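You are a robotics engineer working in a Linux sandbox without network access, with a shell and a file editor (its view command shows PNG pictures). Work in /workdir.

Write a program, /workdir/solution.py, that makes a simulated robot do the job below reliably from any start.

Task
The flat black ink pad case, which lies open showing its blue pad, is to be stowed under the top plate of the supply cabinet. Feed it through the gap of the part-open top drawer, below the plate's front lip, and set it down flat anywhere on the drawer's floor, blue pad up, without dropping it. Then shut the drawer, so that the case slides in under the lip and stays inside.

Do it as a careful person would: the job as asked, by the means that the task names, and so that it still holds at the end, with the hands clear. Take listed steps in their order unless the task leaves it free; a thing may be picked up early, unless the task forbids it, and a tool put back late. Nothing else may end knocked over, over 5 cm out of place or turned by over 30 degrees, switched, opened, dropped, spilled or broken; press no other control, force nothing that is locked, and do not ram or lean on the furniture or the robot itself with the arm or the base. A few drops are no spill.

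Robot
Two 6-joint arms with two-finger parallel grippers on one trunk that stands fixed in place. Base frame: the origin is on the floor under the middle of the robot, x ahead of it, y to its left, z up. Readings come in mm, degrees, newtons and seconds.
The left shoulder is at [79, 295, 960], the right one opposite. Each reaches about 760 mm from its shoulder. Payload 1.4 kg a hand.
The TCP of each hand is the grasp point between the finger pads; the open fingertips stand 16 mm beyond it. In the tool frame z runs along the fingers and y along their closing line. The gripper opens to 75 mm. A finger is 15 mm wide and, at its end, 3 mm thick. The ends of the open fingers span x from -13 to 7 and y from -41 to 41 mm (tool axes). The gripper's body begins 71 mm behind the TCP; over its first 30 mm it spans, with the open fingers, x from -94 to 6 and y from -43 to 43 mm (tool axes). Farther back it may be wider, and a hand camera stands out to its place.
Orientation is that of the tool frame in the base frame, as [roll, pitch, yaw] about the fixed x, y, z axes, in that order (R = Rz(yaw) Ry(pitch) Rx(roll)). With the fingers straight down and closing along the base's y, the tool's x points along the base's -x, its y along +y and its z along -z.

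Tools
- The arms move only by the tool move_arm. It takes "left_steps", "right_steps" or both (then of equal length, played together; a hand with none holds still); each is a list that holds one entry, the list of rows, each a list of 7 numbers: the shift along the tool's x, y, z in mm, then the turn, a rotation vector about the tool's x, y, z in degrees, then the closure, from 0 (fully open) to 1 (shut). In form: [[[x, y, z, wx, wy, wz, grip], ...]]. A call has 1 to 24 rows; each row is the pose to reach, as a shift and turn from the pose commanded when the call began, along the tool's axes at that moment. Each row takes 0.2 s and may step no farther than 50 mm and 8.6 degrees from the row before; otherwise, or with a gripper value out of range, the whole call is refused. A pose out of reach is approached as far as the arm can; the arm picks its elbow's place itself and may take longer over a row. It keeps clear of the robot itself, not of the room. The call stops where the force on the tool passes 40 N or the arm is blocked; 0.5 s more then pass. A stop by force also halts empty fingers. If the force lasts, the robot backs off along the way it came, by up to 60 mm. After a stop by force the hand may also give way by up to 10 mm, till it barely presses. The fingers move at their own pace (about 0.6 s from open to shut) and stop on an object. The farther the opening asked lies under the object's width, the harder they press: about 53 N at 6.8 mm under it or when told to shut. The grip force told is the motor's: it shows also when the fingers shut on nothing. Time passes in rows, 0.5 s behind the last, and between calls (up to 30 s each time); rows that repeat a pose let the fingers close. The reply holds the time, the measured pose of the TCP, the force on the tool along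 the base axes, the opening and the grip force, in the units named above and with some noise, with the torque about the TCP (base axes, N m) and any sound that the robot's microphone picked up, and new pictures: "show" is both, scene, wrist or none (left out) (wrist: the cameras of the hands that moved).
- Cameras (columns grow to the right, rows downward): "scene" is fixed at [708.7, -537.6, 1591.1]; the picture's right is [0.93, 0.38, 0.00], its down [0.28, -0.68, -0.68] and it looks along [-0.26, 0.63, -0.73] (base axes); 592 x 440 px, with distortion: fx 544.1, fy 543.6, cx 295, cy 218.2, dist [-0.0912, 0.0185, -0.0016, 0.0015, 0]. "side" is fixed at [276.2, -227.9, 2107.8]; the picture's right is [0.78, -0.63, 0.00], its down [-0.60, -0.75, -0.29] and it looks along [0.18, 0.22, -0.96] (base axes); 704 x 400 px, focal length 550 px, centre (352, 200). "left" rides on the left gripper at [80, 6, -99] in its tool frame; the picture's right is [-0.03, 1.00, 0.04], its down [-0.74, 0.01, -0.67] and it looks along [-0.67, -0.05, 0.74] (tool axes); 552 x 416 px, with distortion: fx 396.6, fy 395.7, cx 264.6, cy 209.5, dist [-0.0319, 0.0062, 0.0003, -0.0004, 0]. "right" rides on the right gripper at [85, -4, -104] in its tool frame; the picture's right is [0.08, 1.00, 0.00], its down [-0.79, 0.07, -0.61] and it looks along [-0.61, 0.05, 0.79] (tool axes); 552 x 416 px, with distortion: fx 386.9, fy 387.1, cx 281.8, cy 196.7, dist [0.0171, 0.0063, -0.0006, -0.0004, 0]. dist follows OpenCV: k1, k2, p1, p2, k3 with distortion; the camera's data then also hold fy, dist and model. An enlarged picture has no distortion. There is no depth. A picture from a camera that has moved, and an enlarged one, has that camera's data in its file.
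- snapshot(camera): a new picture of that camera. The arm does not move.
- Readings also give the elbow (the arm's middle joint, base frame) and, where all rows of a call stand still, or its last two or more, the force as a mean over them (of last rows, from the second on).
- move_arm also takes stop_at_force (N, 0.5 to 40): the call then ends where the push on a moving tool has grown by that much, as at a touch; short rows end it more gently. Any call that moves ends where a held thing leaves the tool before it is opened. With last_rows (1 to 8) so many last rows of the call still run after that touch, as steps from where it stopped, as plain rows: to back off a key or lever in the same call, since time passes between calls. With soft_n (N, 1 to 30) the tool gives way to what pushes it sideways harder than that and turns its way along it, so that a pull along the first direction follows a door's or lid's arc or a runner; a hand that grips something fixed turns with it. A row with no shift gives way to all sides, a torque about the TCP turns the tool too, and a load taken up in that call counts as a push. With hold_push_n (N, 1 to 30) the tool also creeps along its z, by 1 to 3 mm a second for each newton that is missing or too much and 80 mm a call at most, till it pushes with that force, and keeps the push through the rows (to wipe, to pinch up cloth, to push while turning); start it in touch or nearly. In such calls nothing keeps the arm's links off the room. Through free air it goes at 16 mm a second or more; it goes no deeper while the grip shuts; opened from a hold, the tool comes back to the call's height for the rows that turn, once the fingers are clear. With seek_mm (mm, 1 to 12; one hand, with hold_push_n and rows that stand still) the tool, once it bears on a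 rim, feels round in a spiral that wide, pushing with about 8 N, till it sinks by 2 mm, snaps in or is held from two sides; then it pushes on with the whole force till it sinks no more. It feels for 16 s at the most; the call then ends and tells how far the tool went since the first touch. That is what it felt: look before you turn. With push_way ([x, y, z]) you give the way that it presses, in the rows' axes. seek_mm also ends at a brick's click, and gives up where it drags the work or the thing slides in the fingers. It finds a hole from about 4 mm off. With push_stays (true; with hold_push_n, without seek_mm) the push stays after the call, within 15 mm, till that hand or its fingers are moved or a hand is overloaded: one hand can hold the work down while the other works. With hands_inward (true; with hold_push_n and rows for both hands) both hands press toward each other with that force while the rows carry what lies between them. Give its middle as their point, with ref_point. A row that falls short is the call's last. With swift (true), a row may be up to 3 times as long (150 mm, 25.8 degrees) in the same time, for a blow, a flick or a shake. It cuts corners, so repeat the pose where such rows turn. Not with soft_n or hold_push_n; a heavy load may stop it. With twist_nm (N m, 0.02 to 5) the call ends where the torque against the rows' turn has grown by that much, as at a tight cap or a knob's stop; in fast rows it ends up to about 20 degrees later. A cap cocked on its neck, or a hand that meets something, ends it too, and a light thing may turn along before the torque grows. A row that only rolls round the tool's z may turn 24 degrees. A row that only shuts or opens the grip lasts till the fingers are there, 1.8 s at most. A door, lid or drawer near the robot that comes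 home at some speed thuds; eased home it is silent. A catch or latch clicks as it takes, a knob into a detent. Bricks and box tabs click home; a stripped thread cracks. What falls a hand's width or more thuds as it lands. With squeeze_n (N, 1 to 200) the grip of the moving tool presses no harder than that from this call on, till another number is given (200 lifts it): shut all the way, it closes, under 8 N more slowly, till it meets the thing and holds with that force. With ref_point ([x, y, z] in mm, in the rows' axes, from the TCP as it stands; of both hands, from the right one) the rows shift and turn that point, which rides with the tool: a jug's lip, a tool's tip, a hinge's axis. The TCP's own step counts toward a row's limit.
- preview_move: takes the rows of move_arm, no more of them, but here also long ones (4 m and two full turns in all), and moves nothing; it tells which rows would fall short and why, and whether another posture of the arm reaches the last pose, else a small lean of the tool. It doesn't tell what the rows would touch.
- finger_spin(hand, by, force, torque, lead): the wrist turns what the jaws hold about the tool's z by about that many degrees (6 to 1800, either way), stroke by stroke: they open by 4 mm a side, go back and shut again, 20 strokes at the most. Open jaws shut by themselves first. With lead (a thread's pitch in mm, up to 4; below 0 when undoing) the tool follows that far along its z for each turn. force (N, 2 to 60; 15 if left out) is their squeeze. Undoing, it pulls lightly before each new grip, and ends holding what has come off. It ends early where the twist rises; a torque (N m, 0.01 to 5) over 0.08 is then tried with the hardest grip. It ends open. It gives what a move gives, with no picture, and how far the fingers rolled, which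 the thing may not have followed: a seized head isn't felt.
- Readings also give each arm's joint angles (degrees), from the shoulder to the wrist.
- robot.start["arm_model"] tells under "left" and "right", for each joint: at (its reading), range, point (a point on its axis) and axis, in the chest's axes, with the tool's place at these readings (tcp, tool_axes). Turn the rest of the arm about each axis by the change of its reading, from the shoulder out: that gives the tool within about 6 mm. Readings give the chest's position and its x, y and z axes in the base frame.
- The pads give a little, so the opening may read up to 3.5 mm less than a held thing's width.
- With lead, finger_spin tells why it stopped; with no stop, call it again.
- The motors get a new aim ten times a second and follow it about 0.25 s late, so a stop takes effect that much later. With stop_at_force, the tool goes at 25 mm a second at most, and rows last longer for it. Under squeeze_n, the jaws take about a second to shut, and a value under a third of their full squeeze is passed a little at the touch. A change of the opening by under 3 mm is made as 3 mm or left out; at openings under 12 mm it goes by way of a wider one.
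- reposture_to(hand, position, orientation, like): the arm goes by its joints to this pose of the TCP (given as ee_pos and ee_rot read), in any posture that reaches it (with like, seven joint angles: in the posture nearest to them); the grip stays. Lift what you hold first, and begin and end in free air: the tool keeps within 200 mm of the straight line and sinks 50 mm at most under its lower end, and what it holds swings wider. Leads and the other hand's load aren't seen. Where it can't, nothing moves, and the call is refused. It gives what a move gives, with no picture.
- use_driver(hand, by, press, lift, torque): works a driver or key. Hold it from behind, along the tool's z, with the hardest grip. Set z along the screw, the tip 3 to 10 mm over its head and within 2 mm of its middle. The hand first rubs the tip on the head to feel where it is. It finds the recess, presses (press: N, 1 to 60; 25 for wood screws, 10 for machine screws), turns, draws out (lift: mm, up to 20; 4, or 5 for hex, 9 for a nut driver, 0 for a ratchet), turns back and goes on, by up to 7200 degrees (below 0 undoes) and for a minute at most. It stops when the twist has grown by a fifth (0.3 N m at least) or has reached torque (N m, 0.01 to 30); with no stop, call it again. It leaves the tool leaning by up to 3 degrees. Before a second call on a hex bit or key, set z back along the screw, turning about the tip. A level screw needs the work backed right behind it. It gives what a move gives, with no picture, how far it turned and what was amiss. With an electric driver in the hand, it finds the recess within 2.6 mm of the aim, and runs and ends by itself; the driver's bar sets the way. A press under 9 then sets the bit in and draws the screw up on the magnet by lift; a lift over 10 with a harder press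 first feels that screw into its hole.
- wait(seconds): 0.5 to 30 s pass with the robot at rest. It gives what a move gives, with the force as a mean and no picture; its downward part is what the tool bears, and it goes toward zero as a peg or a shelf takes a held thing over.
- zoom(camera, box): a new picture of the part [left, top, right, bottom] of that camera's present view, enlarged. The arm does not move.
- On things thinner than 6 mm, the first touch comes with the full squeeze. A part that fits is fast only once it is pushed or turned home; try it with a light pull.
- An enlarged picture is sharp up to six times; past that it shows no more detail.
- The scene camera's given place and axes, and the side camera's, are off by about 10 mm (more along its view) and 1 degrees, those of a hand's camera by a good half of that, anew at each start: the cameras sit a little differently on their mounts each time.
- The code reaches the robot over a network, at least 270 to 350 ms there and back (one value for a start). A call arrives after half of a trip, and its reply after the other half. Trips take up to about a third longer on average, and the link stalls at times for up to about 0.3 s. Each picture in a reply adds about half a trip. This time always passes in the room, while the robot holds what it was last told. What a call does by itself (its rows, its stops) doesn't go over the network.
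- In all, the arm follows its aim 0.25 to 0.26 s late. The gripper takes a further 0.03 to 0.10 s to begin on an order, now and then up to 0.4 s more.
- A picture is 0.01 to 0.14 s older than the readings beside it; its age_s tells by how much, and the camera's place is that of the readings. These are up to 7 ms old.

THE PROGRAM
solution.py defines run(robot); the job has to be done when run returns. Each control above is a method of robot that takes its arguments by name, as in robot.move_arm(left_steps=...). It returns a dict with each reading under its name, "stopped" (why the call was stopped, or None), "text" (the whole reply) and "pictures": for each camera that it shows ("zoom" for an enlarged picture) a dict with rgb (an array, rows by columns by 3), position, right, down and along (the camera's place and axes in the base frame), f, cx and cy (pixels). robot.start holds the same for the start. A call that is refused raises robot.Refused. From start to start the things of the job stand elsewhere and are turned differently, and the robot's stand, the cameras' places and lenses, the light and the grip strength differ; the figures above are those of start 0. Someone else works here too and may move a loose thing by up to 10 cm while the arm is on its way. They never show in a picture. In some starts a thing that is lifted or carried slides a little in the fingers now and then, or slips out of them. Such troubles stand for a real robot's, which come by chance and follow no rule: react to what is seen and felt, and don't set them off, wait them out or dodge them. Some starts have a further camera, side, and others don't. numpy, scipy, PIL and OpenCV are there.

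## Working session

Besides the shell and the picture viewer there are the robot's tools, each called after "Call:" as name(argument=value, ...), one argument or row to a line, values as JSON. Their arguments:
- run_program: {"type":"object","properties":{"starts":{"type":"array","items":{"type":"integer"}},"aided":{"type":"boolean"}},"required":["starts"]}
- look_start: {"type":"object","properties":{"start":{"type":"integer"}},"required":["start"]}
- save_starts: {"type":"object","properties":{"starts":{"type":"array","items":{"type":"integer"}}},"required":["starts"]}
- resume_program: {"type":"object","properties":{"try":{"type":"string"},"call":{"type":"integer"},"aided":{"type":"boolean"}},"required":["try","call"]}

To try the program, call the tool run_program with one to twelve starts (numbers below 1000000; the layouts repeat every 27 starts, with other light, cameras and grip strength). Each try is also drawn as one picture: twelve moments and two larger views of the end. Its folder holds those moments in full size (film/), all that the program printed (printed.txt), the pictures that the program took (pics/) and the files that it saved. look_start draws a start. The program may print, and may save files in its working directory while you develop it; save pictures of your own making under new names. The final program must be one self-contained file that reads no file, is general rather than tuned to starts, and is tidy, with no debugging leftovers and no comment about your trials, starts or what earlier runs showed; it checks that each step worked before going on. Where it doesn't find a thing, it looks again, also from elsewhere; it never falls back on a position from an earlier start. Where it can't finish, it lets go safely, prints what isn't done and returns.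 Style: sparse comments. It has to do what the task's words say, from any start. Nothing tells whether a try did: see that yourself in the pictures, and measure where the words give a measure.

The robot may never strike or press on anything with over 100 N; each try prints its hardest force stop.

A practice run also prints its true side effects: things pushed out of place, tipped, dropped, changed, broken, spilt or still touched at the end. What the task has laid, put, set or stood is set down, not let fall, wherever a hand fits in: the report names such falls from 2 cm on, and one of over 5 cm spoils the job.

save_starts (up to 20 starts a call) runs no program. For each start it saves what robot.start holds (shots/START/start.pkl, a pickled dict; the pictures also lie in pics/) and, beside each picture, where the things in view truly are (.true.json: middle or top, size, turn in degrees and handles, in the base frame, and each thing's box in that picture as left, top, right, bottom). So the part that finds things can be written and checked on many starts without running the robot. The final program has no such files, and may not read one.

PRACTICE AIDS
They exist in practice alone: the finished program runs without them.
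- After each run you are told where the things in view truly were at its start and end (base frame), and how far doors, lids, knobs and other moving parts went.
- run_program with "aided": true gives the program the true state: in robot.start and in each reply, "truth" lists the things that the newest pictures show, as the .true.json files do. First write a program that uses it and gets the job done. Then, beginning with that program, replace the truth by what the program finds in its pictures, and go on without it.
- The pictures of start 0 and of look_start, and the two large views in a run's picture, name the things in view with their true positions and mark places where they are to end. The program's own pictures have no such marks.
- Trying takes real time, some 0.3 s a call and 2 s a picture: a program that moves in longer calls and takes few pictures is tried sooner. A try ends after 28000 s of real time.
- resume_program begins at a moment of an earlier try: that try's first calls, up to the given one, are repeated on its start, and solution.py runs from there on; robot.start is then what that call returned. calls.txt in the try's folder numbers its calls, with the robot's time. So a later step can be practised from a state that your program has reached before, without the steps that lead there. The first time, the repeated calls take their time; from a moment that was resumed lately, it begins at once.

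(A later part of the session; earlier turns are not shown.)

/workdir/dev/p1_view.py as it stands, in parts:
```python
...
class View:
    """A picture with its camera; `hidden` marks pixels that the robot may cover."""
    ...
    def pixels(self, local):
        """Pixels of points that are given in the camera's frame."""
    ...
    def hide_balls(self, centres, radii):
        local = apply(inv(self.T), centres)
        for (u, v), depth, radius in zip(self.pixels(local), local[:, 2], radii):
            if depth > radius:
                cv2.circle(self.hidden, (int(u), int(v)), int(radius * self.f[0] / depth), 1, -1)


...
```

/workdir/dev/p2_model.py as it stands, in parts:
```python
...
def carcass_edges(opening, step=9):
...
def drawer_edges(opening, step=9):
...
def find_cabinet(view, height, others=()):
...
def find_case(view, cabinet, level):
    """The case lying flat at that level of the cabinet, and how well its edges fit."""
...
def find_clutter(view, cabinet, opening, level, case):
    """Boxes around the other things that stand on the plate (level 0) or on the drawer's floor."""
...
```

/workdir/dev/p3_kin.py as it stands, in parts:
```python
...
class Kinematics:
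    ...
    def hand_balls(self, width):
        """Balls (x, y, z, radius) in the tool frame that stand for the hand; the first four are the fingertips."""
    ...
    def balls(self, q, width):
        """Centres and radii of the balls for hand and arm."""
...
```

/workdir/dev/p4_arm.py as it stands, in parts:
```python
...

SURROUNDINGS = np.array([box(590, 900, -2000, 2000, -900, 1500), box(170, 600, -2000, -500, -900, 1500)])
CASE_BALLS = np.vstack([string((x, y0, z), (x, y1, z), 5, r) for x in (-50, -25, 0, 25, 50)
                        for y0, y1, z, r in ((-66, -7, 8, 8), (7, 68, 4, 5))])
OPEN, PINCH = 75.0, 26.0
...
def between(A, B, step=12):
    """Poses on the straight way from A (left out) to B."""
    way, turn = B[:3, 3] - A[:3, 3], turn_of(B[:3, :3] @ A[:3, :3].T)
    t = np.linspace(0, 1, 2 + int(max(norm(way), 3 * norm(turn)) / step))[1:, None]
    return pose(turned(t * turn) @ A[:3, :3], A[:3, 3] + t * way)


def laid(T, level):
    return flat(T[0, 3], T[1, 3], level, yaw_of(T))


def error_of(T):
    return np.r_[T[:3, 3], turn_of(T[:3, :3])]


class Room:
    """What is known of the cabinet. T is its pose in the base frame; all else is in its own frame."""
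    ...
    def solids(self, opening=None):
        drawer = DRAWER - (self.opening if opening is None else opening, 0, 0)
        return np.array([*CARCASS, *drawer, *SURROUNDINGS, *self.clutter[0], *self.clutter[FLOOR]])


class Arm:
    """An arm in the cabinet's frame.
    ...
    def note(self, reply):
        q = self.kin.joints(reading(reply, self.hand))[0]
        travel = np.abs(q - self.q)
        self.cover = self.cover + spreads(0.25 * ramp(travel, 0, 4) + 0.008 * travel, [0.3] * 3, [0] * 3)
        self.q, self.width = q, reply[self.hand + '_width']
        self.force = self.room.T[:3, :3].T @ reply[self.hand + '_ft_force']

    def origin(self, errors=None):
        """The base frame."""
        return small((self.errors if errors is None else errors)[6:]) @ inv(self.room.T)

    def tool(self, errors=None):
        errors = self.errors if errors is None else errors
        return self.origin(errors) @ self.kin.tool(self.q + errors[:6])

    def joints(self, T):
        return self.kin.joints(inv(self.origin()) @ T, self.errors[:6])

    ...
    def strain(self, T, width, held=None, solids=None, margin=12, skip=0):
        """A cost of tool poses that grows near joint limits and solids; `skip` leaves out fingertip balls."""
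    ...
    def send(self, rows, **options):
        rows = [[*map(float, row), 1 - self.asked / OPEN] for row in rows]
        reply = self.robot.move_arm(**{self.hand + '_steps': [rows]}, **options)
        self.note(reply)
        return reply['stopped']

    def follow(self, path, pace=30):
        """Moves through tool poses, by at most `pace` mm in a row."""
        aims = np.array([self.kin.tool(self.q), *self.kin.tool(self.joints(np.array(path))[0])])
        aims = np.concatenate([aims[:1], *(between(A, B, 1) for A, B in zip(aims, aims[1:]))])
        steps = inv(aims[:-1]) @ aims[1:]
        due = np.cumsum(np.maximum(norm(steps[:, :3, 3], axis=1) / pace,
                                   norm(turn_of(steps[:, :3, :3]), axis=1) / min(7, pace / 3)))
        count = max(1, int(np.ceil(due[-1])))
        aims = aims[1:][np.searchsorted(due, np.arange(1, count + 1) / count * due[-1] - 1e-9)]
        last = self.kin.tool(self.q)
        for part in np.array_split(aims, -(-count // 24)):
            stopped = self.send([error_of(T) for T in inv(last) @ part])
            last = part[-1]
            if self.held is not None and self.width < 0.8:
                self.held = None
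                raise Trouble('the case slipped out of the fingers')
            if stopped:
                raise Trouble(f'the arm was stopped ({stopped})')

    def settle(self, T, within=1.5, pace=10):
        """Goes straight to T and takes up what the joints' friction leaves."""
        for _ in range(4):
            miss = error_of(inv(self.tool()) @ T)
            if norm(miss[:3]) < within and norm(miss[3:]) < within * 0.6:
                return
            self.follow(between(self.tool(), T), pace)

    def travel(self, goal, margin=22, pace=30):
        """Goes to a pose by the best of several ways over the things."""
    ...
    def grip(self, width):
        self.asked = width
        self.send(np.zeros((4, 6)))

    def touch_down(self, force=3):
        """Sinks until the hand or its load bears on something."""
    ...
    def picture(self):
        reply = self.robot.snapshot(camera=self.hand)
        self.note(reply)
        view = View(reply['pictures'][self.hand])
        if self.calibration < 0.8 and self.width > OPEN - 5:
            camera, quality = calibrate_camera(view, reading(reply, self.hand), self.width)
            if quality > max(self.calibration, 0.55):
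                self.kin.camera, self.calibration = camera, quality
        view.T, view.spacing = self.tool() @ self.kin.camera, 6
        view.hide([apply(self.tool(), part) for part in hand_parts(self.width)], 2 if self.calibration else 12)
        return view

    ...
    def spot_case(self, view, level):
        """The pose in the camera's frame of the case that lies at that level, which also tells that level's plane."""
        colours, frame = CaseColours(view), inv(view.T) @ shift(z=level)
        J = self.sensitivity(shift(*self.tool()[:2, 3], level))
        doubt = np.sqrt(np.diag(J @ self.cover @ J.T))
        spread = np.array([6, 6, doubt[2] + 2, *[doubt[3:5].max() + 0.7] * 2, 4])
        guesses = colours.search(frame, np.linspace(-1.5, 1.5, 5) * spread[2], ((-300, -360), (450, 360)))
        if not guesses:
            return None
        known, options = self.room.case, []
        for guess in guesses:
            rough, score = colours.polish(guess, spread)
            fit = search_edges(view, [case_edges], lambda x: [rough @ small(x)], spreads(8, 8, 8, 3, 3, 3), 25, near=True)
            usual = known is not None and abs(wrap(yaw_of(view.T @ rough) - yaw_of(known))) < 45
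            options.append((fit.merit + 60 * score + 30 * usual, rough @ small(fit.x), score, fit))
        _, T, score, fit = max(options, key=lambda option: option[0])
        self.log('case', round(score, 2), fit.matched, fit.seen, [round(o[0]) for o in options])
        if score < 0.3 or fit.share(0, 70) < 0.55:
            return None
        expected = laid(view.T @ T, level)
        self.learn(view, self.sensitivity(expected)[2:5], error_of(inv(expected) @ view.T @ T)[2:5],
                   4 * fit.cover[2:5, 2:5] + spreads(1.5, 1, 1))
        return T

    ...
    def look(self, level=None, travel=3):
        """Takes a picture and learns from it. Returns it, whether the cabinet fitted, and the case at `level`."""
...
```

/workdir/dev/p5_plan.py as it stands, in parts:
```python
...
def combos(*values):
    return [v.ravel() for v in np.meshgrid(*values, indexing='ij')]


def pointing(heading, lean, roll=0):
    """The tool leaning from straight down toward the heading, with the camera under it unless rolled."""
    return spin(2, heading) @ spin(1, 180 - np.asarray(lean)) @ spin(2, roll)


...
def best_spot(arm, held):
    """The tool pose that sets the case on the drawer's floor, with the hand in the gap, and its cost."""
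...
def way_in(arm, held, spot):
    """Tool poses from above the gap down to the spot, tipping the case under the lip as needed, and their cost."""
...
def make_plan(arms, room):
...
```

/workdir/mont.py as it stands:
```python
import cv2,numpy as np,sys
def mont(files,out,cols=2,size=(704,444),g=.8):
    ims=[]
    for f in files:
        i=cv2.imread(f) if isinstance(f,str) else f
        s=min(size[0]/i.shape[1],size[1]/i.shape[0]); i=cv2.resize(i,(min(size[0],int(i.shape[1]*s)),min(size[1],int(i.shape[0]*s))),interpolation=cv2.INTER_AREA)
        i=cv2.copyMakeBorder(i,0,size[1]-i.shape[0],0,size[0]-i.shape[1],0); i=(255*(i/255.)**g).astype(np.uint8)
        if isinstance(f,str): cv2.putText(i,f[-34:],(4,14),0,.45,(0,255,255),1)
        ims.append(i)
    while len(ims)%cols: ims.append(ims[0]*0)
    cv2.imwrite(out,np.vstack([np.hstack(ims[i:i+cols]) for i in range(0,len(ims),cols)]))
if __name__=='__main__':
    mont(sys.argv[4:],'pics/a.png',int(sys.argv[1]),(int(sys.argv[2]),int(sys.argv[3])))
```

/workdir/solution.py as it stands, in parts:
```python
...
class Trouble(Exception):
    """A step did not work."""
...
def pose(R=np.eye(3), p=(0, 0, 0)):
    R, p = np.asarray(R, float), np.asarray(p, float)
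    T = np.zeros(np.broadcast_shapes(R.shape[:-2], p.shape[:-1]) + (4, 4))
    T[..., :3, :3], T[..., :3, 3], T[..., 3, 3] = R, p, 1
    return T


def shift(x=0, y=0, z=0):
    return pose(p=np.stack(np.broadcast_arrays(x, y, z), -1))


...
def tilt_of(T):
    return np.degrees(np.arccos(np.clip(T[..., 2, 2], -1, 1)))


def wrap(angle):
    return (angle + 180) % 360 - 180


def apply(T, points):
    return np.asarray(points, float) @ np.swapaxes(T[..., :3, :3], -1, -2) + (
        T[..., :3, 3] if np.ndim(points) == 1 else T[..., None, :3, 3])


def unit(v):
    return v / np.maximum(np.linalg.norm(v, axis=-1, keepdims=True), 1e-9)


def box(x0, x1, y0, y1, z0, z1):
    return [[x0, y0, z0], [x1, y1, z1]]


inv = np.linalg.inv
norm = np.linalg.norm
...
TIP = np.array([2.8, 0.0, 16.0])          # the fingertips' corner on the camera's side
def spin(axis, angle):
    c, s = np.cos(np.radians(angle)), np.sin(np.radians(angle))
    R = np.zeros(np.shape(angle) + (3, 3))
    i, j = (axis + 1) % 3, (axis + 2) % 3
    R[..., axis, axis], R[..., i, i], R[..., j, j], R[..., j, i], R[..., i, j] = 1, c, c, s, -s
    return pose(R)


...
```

```bash
cd /workdir/dev && python3 - <<'EOF'
s=open('p4_arm.py').read()
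s=s.replace("""SURROUNDINGS = np.array([box(590, 900, -2000, 2000, -900, 1500), box(170, 600, -2000, -500, -900, 1500)])
""","""SURROUNDINGS = np.array([box(590, 900, -2000, 2000, -900, 1500), box(170, 600, -2000, -500, -900, 1500),
                         box(-34, 590, -300, 300, -900, -230)])       # wall, shelves, lower handles
""")
s=s.replace("""        if not guesses:
            return None
        known, options = self.room.case, []
""","""        known, options = self.room.case, []
        if not guesses:
            return None
        if known is not None and known[2, 3] == level:
            guesses[3:] = [inv(view.T) @ known]
""")
open('p4_arm.py','w').write(s)
s=open('p5_plan.py').read()
s+='''

def viewpoint(arm, target, distance, heading=None):
    """A tool pose from which the hand camera sees the target beside the fingers."""
    bearing = arm.bearing(target)
    turn, lean, scale = combos(np.arange(-75, 76, 15), np.arange(0, 51, 8), (0.85, 1, 1.2, 1.45, 1.8))
    aim = arm.kin.camera[:3, 3] + (distance * scale)[:, None] * unit(np.array([-0.52, 0, 1]))
    poses = shift(*target) @ pointing(bearing + turn, lean) @ pose(p=-aim)
    cost = arm.strain(poses, OPEN, margin=35 if arm.calibration else 60)
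    cost += (wrap(turn + (0 if heading is None else bearing - heading)) / 35) ** 2
    cost += ((lean - 12) / 20) ** 2 + (2 * (scale - 1)) ** 2
    if cost.min() == np.inf:
        raise Trouble('the hand camera cannot get a view')
    return poses[cost.argmin()]


def push_pose(arm):
    """The tool pose with the shut fingertips on the shut drawer's face, and the cost of pushing it there."""
    y, z, heading, lean, roll = combos((-240, -190, -140, -70, 0, 70, 140, 190, 240), (-62, -100, -135),
                                       np.arange(-60, 61, 15), np.arange(35, 91, 11), np.arange(-90, 91, 30))
    tips = apply(pointing(heading, lean, roll), arm.kin.hand_balls(0)[:4, :3])
    lead = tips[np.arange(len(tips)), tips[..., 0].argmax(1)]
    poses = shift(FRONT, y, z) @ pose(p=-lead) @ pointing(heading, lean, roll)
    cost = (y / 300) ** 2 + 2 * (1 - poses[:, 0, 2]) + (roll / 150) ** 2
    cost[arm.joints(shift(25) @ poses)[1] < 0] = np.inf
    for opening in np.linspace(0, arm.room.opening + 30, 4):
        cost += arm.strain(shift(-opening) @ poses, 0, solids=arm.room.solids(opening), margin=15, skip=8) / 2
    return poses[cost.argmin()], cost.min()
'''
open('p5_plan.py','w').write(s)
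EOF
cat > p6_job.py <<'EOF'


# ---------------------------------------------------------------- the job

HANDS = ('left', 'right')


class Job:
    def __init__(self, robot):
        self.robot = robot
        self.room = Room(shift(3000), 0)
        self.arms = [Arm(robot, hand, self.room) for hand in HANDS]
        self.arm = None
        self.sightings = {}

    # ------------------------------------------------------------ getting the lie of things

    def fixed_view(self, name):
        view = View(self.robot.snapshot(camera=name)['pictures'][name])
        for arm in self.arms:
            centres, radii = arm.kin.balls(arm.q, arm.width)
            view.hide_balls(centres, radii + 16)
        return view

    def park(self, arm, outward=15):
        """Folds an arm up near its shoulder, high enough to clear the cabinet."""
        turn = outward * np.sign(arm.kin.base[1])
        arm.travel(arm.origin() @ shift(*arm.kin.base) @ spin(2, turn) @ shift(270, 0, 95) @ pointing(0, 35), 40, 45)

    def survey(self):
        """Finds the cabinet with the fixed cameras, moving the arms out of their way if need be."""
        for outward in (None, 10, 45, -10):
            if outward is not None:
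                for arm in self.arms:
                    self.park(arm, outward)
            for name in ('scene', 'side'):
                if name in self.robot.start['pictures']:
                    others = [(s.T, s.opening) for s in self.sightings.values()]
                    sighting = find_cabinet(self.fixed_view(name), self.robot.start['chest position'][2] - 60, others)
                    log(name, sighting.sure, round(sighting.merit), round(sighting.opening, 1))
                    if sighting.sure:
                        self.sightings[name] = sighting
            if self.sightings:
                best = max(self.sightings.values(), key=lambda s: s.merit)
                self.room.T, self.room.opening = laid(best.T, best.T[2, 3]), best.opening
                return
        raise Trouble('the cabinet was not found')

    def glance(self):
        """Looks for the case, and for what stands about, with the fixed cameras."""
        room, best = self.room, 0.45
        views = {name: self.fixed_view(name) for name in self.sightings}
        room.case = None
        for name, level in itertools.product(views, (0, FLOOR)):
            case, quality = find_case(views[name], self.sightings[name].T, level)
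            if quality > best:
                room.case, best = laid(case, level), quality
        for name, level in itertools.product(views, (0, FLOOR)):
            if not room.clutter[level] and room.case is not None:
                room.clutter[level] = find_clutter(views[name], self.sightings[name].T, room.opening, level, room.case)

    def engage(self, arm):
        """Makes this the working arm, and lets it learn its errors from a look into the drawer."""
        if arm is not self.arm:
            self.park(self.arms[arm is self.arms[0]])
            self.arm = arm
        if arm.calibration:
            return
        side = np.clip(arm.bearing(np.zeros(3)) * 2, -60, 60)
        for target, heading in (((-30, 0, -70), side), ((0, 0, -30), side / 2), ((60, 0, 0), side)):
            arm.asked = OPEN
            arm.travel(viewpoint(arm, np.array(target), 370, heading), 45, 45)
            view, fitted, _ = arm.look(travel=5)
            if fitted:
                self.room.clutter[FLOOR] += find_clutter(view, np.eye(4), self.room.opening, FLOOR, self.room.case)
            if fitted and arm.calibration:
                return
        raise Trouble('the hand camera does not make out the cabinet')

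    def locate(self):
        """Finds the case with the hand camera: where it is thought to be, or else anywhere on plate or floor."""
        room = self.room
        if room.case is None:
            self.glance()
        places = [(90, 150, 0), (90, -120, 0), (-50, 0, FLOOR), (220, 100, 0), (-50, 150, FLOOR), (-50, -150, FLOOR)]
        if room.case is not None:
            places.insert(0, room.case[:3, 3])
        self.engage(self.arm or min(self.arms, key=lambda arm: norm(apply(arm.origin(), arm.kin.base) - places[0])))
        for place in places:
            self.arm.asked = OPEN
            self.arm.travel(viewpoint(self.arm, np.array(place), 320 if place[2] else 250), pace=40)
            view, fitted, case = self.arm.look(place[2])
            if case is not None:
                room.case = laid(case, place[2])
                return
        raise Trouble('the case was not found')

    # ------------------------------------------------------------ handling the case

    def pick(self, pinch):
        arm, room = self.arm, self.room
        arm.asked = PINCH
        arm.travel(shift(z=30) @ room.case @ pinch)
        for _ in range(3):
            before, case = room.case @ pinch, arm.look(0)[2]
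            room.case = None if case is None else laid(case, 0)
            if case is None or norm((room.case @ pinch - before)[:3, 3]) > 25:
                raise Trouble('the case is no longer where it was')
            if norm((room.case @ pinch - arm.tool())[:2, 3]) < 6:
                break
            arm.settle(shift(z=30) @ room.case @ pinch, 3)
        arm.settle(shift(z=10) @ room.case @ pinch)
        arm.touch_down()
        log('touch', apply(inv(room.case) @ arm.tool(), TIP) - apply(pinch, TIP), arm.force)
        arm.grip(0)
        log('grip', arm.width, apply(inv(room.case) @ arm.tool(), TIP) - apply(pinch, TIP), arm.force)
        if not 0.8 < arm.width < 5:
            raise Trouble('the fingers missed the rim of the lid')
        arm.held, room.case = inv(pinch), None
        arm.follow([shift(z=18) @ arm.tool()], 8)
        arm.look()

    def set_down(self, spot):
        arm = self.arm
        arm.settle(shift(z=8) @ spot, 2.5)
        arm.touch_down()
        case = arm.tool() @ arm.held
        log('down', error_of(inv(spot @ arm.held) @ case), arm.force)
        self.room.case = laid(case, 0 if case[2, 3] > FLOOR / 2 else FLOOR)
        arm.held = None
        arm.grip(14)
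        arm.follow([shift(z=25) @ arm.tool()], 8)

    def feed(self):
        """Takes the case through the gap and sets it on the drawer's floor."""
        arm = self.arm
        for _ in range(2):
            spot, cost = best_spot(arm, arm.held)
            way, narrowness = way_in(arm, arm.held, spot)
            log('spot', apply(spot, TIP), round(cost, 2), round(narrowness, 2), tilt_of(way @ arm.held).max())
            if cost + narrowness > 30:
                raise Trouble('the case, held like this, does not fit through the gap')
            arm.travel(way[0], 15, 20)
            cases, spot = way @ arm.held, spot @ arm.held
            arm.look()
        for part in np.split(cases, (4, 8)):
            arm.settle(part[0] @ inv(arm.held), 2.5)
            arm.follow(part[1:] @ inv(arm.held), 10)
            arm.look()
        self.set_down(spot @ inv(arm.held))

    def stow(self):
        for _ in range(10):
            try:
                self.locate()
                if self.room.case[2, 3] == FLOOR:
                    return
                plan = make_plan(self.arms, self.room)
                if plan is None:
                    break
                log('plan', plan.arm.hand, round(plan.cost, 1), apply(plan.pinch, TIP), round(180 - tilt_of(plan.pinch)), plan.stopover is not None)
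                if plan.arm is not self.arm:
                    self.engage(plan.arm)
                    continue
                self.pick(plan.pinch)
                if plan.stopover is None:
                    self.feed()
                else:
                    self.arm.travel(shift(z=18) @ plan.stopover @ inv(self.arm.held), 12, 20)
                    self.arm.look()
                    self.set_down(plan.stopover @ inv(self.arm.held))
            except Trouble as trouble:
                print('Trying again:', trouble)
                raise
        raise Trouble('the case could not be put into the drawer')

    # ------------------------------------------------------------ the drawer

    def shut(self):
        arm, room = self.arm, self.room
        room.case = None
        home, cost = push_pose(arm)
        log('push', round(cost, 1), apply(home, TIP), home[:3, 2])
        if cost == np.inf:
            raise Trouble('the drawer is out of reach')
        arm.asked = 0
        arm.travel(shift(-room.opening - 30) @ home)
        for stop in (room.opening - 25, room.opening / 2, 25):
            arm.follow(between(arm.tool(), shift(-stop) @ home), 8)
            log(round(stop), (arm.tool() - home)[:3, 3], arm.force)
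        for _ in range(14):
            before = arm.tool()[0, 3]
            arm.follow([shift(5) @ arm.tool()], 1.5)
            log((arm.tool() - home)[:3, 3], arm.force)
            if arm.force[0] < -28:
                break
        room.opening = 0
        arm.follow(between(arm.tool(), shift(-110) @ home))
        arm.look(travel=10)
        log('opening', room.opening)
        self.park(arm)


def run(robot):
    job = Job(robot)
    try:
        job.survey()
        job.stow()
        job.shut()
    except (Trouble, robot.Refused) as trouble:
        print('Not done:', trouble)
EOF
cat > dbg.py <<'EOF'


import pickle, traceback
np.set_printoptions(suppress=True, precision=1, linewidth=200)
LOG = open('log.txt', 'w')
def log(*a):
    print(*[round(float(v), 2) if isinstance(v, (float, np.floating)) else v for v in a], file=LOG, flush=True)
Arm.log = lambda self, *a: log('  ', *a)
_look, _run, _n = Arm.look, run, [0]
def _dbg_look(self, *a, **k):
    state = dict(q=self.q, errors=self.errors, cover=self.cover, held=self.held, camera=self.kin.camera, cal=self.calibration, T=self.room.T, opening=self.room.opening, case=self.room.case, hand=self.hand, a=a, k=k, clutter=self.room.clutter)
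    state = pickle.loads(pickle.dumps(state))
    log('look', _n[0], 'call', _calls[0] + 1)
    v, ok, K = out = _look(self, *a, **k)
    state['reply'] = _last[0]
    pickle.dump(state, open(f'look{_n[0]:02d}.pkl', 'wb'))
    im = v.rgb[..., ::-1].copy(); o = self.room.opening
    for sh, T, col in ((carcass_edges(o), inv(v.T), (0, 255, 0)), (drawer_edges(o), inv(v.T) @ shift(-o), (0, 255, 255))) + (((case_edges, inv(v.T) @ K, (0, 0, 255)),) if K is not None else ()):
        L = apply(T, sh(inv(T)[:3, 3])[0])
        for q in v.pixels(L[L[:, 2] > 20]): cv2.circle(im, tuple((q + .5).astype(int).tolist()), 1, col, -1)
    cv2.imwrite(f'look{_n[0]:02d}.jpg', im); _n[0] += 1
    return out
Arm.look = _dbg_look
_last, _calls = [None], [0]
class _Spy:
    def __init__(s, r): s.r = r; s.start = r.start; s.Refused = r.Refused
    def __getattr__(s, n):
        def f(**k):
            o = getattr(s.r, n)(**k); _last[0] = o; _calls[0] += 1
            extra = [l for l in o['text'].splitlines() if not l.startswith(('time', 'left_', 'right_', 'chest', 'Pictures', 'picture'))]
            if n == 'move_arm' and (o['stopped'] or any(w in o['text'] for w in ('ound', 'reach', 'short', 'thud'))): log('!!', _calls[0], o['stopped'], ' | '.join(extra)[:250])
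            return o
        return f
def run(robot):
    pickle.dump(robot.start, open('start.pkl', 'wb'))
    try: _run(_Spy(robot))
    except Exception: log(traceback.format_exc()); raise
    log('end time', _last[0]['time'], 'calls', _calls[0])
EOF
cat > build.sh <<'EOF'
cd /workdir/dev; cat p[0-6]_*.py dbg.py > ../solution.py
EOF
sh build.sh
```

```text
(no output)
```

Call:
run_program(
  starts=[0],
)

```text
start 0: the program crashed; ended at 18 s after 7 calls; force stops 0; side effects: none; picture: runs/015_start0/film.png
truly, at the start (base frame, mm): ink pad middle [645.0, 187.0, 909.0], turned 49.0 degrees; top supply cabinet drawer inside top [722.0, 149.0, 764.0], turned -45.0 degrees; top supply cabinet drawer middle [675.0, 103.0, 782.0], slid to 185.0 (shut 0.0, open 475.0); roll of clear tape middle [556.0, 257.0, 775.0], turned 115.0 degrees
truly, at the end (base frame, mm): ink pad middle [645.0, 187.0, 909.0], turned 49.0 degrees; top supply cabinet drawer inside top [722.0, 149.0, 764.0], turned -45.0 degrees; top supply cabinet drawer middle [675.0, 103.0, 782.0], slid to 185.0 (shut 0.0, open 475.0); roll of clear tape middle [556.0, 257.0, 775.0], turned 115.0 degrees; rubber stamp middle [854.0, 224.0, 940.0], turned 45.0 degrees
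truly, parts that move: top supply cabinet drawer slides from 0 (shut) to 475 (open) mm: 185 at the start, 185 to 185 on the way, 185 at the end
Traceback (most recent call last):
  File "solution.py", line 1358, in run
    try: _run(_Spy(robot))
         ~~~~^^^^^^^^^^^^^
  File "solution.py", line 1319, in run
    job.stow()
    ~~~~~~~~^^
  File "solution.py", line 1266, in stow
    self.locate()
    ~~~~~~~~~~~^^
  File "solution.py", line 1199, in locate
    self.engage(self.arm or min(self.arms, key=lambda arm: norm(apply(arm.origin(), arm.kin.base) - places[0])))
    ~~~~~~~~~~~^^^^^^^^^^^^^^^^^^^^^^^^^^^^^^^^^^^^^^^^^^^^^^^^^^^^^^^^^^^^^^^^^^^^^^^^^^^^^^^^^^^^^^^^^^^^^^^^^
  File "solution.py", line 1184, in engage
    view, fitted, _ = arm.look(travel=5)
                      ~~~~~~~~^^^^^^^^^^
  File "solution.py", line 1336, in _dbg_look
    v, ok, K = out = _look(self, *a, **k)
                     ~~~~~^^^^^^^^^^^^^^^
  File "solution.py", line 969, in look
    view, case = self.picture(), None
                 ~~~~~~~~~~~~^^
  File "solution.py", line 884, in picture
    self.note(reply)
    ~~~~~~~~~^^^^^^^
  File "solution.py", line 777, in note
    q = self.kin.joints(reading(reply, self.hand))[0]
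                        ~~~~~~~^^^^^^^^^^^^^^^^^^
  File "solution.py", line 637, in reading
    return pose(rot('xyz', reply[hand + '_ee_rot']), reply[hand + '_ee_pos'])
                           ~~~~~^^^^^^^^^^^^^^^^^^
KeyError: 'left_ee_rot'
```

```bash
cd /workdir/dev && python3 - <<'EOF'
s=open('p4_arm.py').read()
s=s.replace("""        self.note(reply)
        return reply['stopped']
""","""        self.note(reply)
        return reply
""").replace("inv(last) @ part])\n","inv(last) @ part])['stopped']\n").replace("""        reply = self.robot.snapshot(camera=self.hand)
        self.note(reply)
""","""        reply = self.send(np.zeros((1, 6)), show='wrist')
""")
open('p4_arm.py','w').write(s)
EOF
sh build.sh
```

```text
(no output)
```

Call:
run_program(
  starts=[0],
)

```text
start 0: the program ran to its end; ended at 28 s after 11 calls; force stops 0; side effects: none; picture: runs/016_start0/film.png
truly, at the start (base frame, mm): ink pad middle [645.0, 187.0, 909.0], turned 49.0 degrees; top supply cabinet drawer inside top [722.0, 149.0, 764.0], turned -45.0 degrees; top supply cabinet drawer middle [675.0, 103.0, 782.0], slid to 185.0 (shut 0.0, open 475.0); roll of clear tape middle [556.0, 257.0, 775.0], turned 115.0 degrees
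truly, at the end (base frame, mm): ink pad middle [694.0, 207.0, 909.0], turned 51.0 degrees; top supply cabinet drawer middle [675.0, 103.0, 782.0], slid to 185.0 (shut 0.0, open 475.0); roll of clear tape middle [556.0, 257.0, 775.0], turned 115.0 degrees; rubber stamp middle [854.0, 224.0, 940.0], turned 45.0 degrees; second supply cabinet drawer middle [806.0, 233.0, 638.0], slid to 0.0 (shut 0.0, open 475.0)
truly, parts that move: top supply cabinet drawer slides from 0 (shut) to 475 (open) mm: 185 at the start, 185 to 185 on the way, 185 at the end; second supply cabinet drawer slides from 0 (shut) to 475 (open) mm: 0 at the start, 0 to 0 on the way, 0 at the end
Trying again: the case is no longer where it was
Not done: the case is no longer where it was
```

```bash
cd /workdir; cat runs/016*/log.txt | cut -c1-230
```

```text
scene True 330 185.9
side True 297 186.2
look 0 call 7
   cabinet [168 132] [170 134] [10.3 20.1 -6.   3.3  0.7  2.7 -1.1] 1.7 RESET
look 1 call 9
   case 1.62 [115] [120] [203, 141, 30, 206]
   cabinet [109  32] [112  32] [ 3.   0.8 -0.3  0.  -0.1  0.  -0. ] 0.4 
plan left 0.8 [-54.  24.   2.] 36 False
look 2 call 11
   case 1.32 [87] [97] [167, 104, 49, 130]
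   cabinet [57 80] [62 86] [-0.3 -1.   1.5 -0.1 -0.   0.1 -0.3] 0.5 
end time 27.3 calls 11
```

```bash
cd /workdir/dev && python3 - <<'EOF'
s=open('p6_job.py').read()
s=s.replace("""                raise
""","""                if self.arm is None or self.arm.held is not None:
                    raise
""")
open('p6_job.py','w').write(s)
EOF
sh build.sh
```

```text
(no output)
```

Call:
run_program(
  starts=[0],
)

```text
start 0: the program ran to its end; ended at 129 s after 62 calls; force stops 0; side effects: none; picture: runs/017_start0/film.png
truly, at the start (base frame, mm): ink pad middle [645.0, 187.0, 909.0], turned 49.0 degrees; top supply cabinet drawer inside top [722.0, 149.0, 764.0], turned -45.0 degrees; top supply cabinet drawer middle [675.0, 103.0, 782.0], slid to 185.0 (shut 0.0, open 475.0); roll of clear tape middle [556.0, 257.0, 775.0], turned 115.0 degrees
truly, at the end (base frame, mm): ink pad middle [773.0, 204.0, 772.0], turned 45.0 degrees; top supply cabinet drawer middle [806.0, 233.0, 782.0], slid to -0.0 (shut 0.0, open 475.0)
truly, parts that move: top supply cabinet drawer slides from 0 (shut) to 475 (open) mm: 185 at the start, -0 to 185 on the way, -0 at the end; second supply cabinet drawer slides from 0 (shut) to 475 (open) mm: 0 at the start, 0 to 0 on the way, 0 at the end; third supply cabinet drawer slides from 0 (shut) to 475 (open) mm: 0 at the start, 0 to 0 on the way, 0 at the end
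```

```bash
cd /workdir; cat runs/017*/log.txt | cut -c1-230 | tail -n +11
```

```text
   cabinet [60 78] [60 85] [ 0.1 -1.1  0.1  0.1 -0.   0.1 -0.7] 0.2 
touch [ 1.8 -3.1  3.2] [ 3.9 -5.3  2. ]
grip 1.9 [ 1.9 -4.1  3.6] [ 3.5 -4.3  2.7]
look 3 call 20
   held [100] [103] [-0.7  2.3 -2.7  1.9  0.7 -0.2]
   cabinet [54 91] [56 96] [-1.4 -0.1  0.3 -0.  -0.  -0.  -0.4] 1.2 
spot [ -69.5   25.  -132.7] 0.08 0.34 10.0
look 4 call 22
   held [101] [104] [-0.1 -0.4 -0.3  0.  -0.2 -0.1]
   cabinet [ 0 39] [ 0 48] [-2.2 -0.9 -1.1  0.1  0.  -0.2  0.7] 0.4 
spot [ -69.8   25.  -132.4] 0.08 0.34 10.0
look 5 call 24
   held [101] [104] [ 0.1 -0.3 -0.1  0.  -0.1  0.1]
   cabinet [ 0 49] [ 0 49] [-0.7  0.2 -2.1  0.2  0.  -0.   0.6] 0.6 
look 6 call 26
   held [100] [103] [ 0.  -0.3 -0.1 -0.  -0.1  0. ]
   cabinet [31 39] [32 52] [ 0.4 -2.1  2.7 -0.4 -0.2 -0.  -0.5] 0.8 
look 7 call 29
   held [100] [103] [-0.  -0.4 -0.   0.1  0.  -0. ]
   cabinet [90 73] [92 88] [ 2.   0.3 -0.6 -0.  -0.2  0.3  1.3] 1.3 
look 8 call 33
   held [82] [102] [-0.1 -0.3 -0.1  0.  -0.  -0.1]
   cabinet [0 0] [0 0] [0. 0. 0. 0. 0. 0. 0.] 0.0 
down [ 1.9 -5.4  3.3 -1.5 -0.5 -0.1] [-0.9  0.   4.1]
look 9 call 41
   case 1.47 [95] [95] [182, 109, 45, 185]
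   cabinet [139  85] [139  87] [ 2.4 -0.1  1.5 -0.  -0.3  0.1  1. ] 0.7 
push 0.5 [ 10.   -1.7 -61.8] [ 0.9 -0.5  0. ]
162 [-179.8   -3.8   -0.3] [-4.3 -1.8 -1.4]
93 [-96.3  -3.9  -2.7] [-3.3 -0.9 -1.9]
25 [-29.2  -1.4  -2.3] [-4.2  1.  -0.1]
[-26.1  -0.9  -2.3] [-4.9  1.2  0.1]
[-21.5  -0.4  -2.2] [-4.7  1.   0. ]
[-16.2   0.2  -2.2] [-5.1  1.5  1.5]
[ 3.5  8.9 -1.2] [-3.1  2.5  1.8]
[ 3.7  8.9 -1.3] [-4.7  5.   2.1]
[ 4.1  9.  -1.5] [-7.5  7.1  2.1]
[ 4.6  8.2 -1.9] [-9.5 10.9  4.7]
[ 4.6  7.6 -1.6] [-10.5   8.5   4.3]
[ 5.3  5.8 -2.2] [-12.8   9.9   4.5]
[ 5.7  3.5 -2.6] [-12.4   8.6   3.8]
[ 6.3  1.4 -3.3] [-14.3  12.4   6. ]
[ 6.9 -0.8 -3.7] [-15.6  11.8   5.2]
[ 7.4 -3.6 -4.5] [-16.9  11.    4.1]
[ 7.9 -5.8 -4.8] [-18.4  13.2   4.6]
look 10 call 61
   cabinet [146  82] [151  82] [ 2.4 -1.  -0.4  0.1 -0.  -0.3  1.1] 0.4 
opening 1.12
end time 128.7 calls 62
```

```bash
cd /workdir; python3 mont.py 4 440 332 runs/017*/look*.jpg
```

```text
(no output)
```

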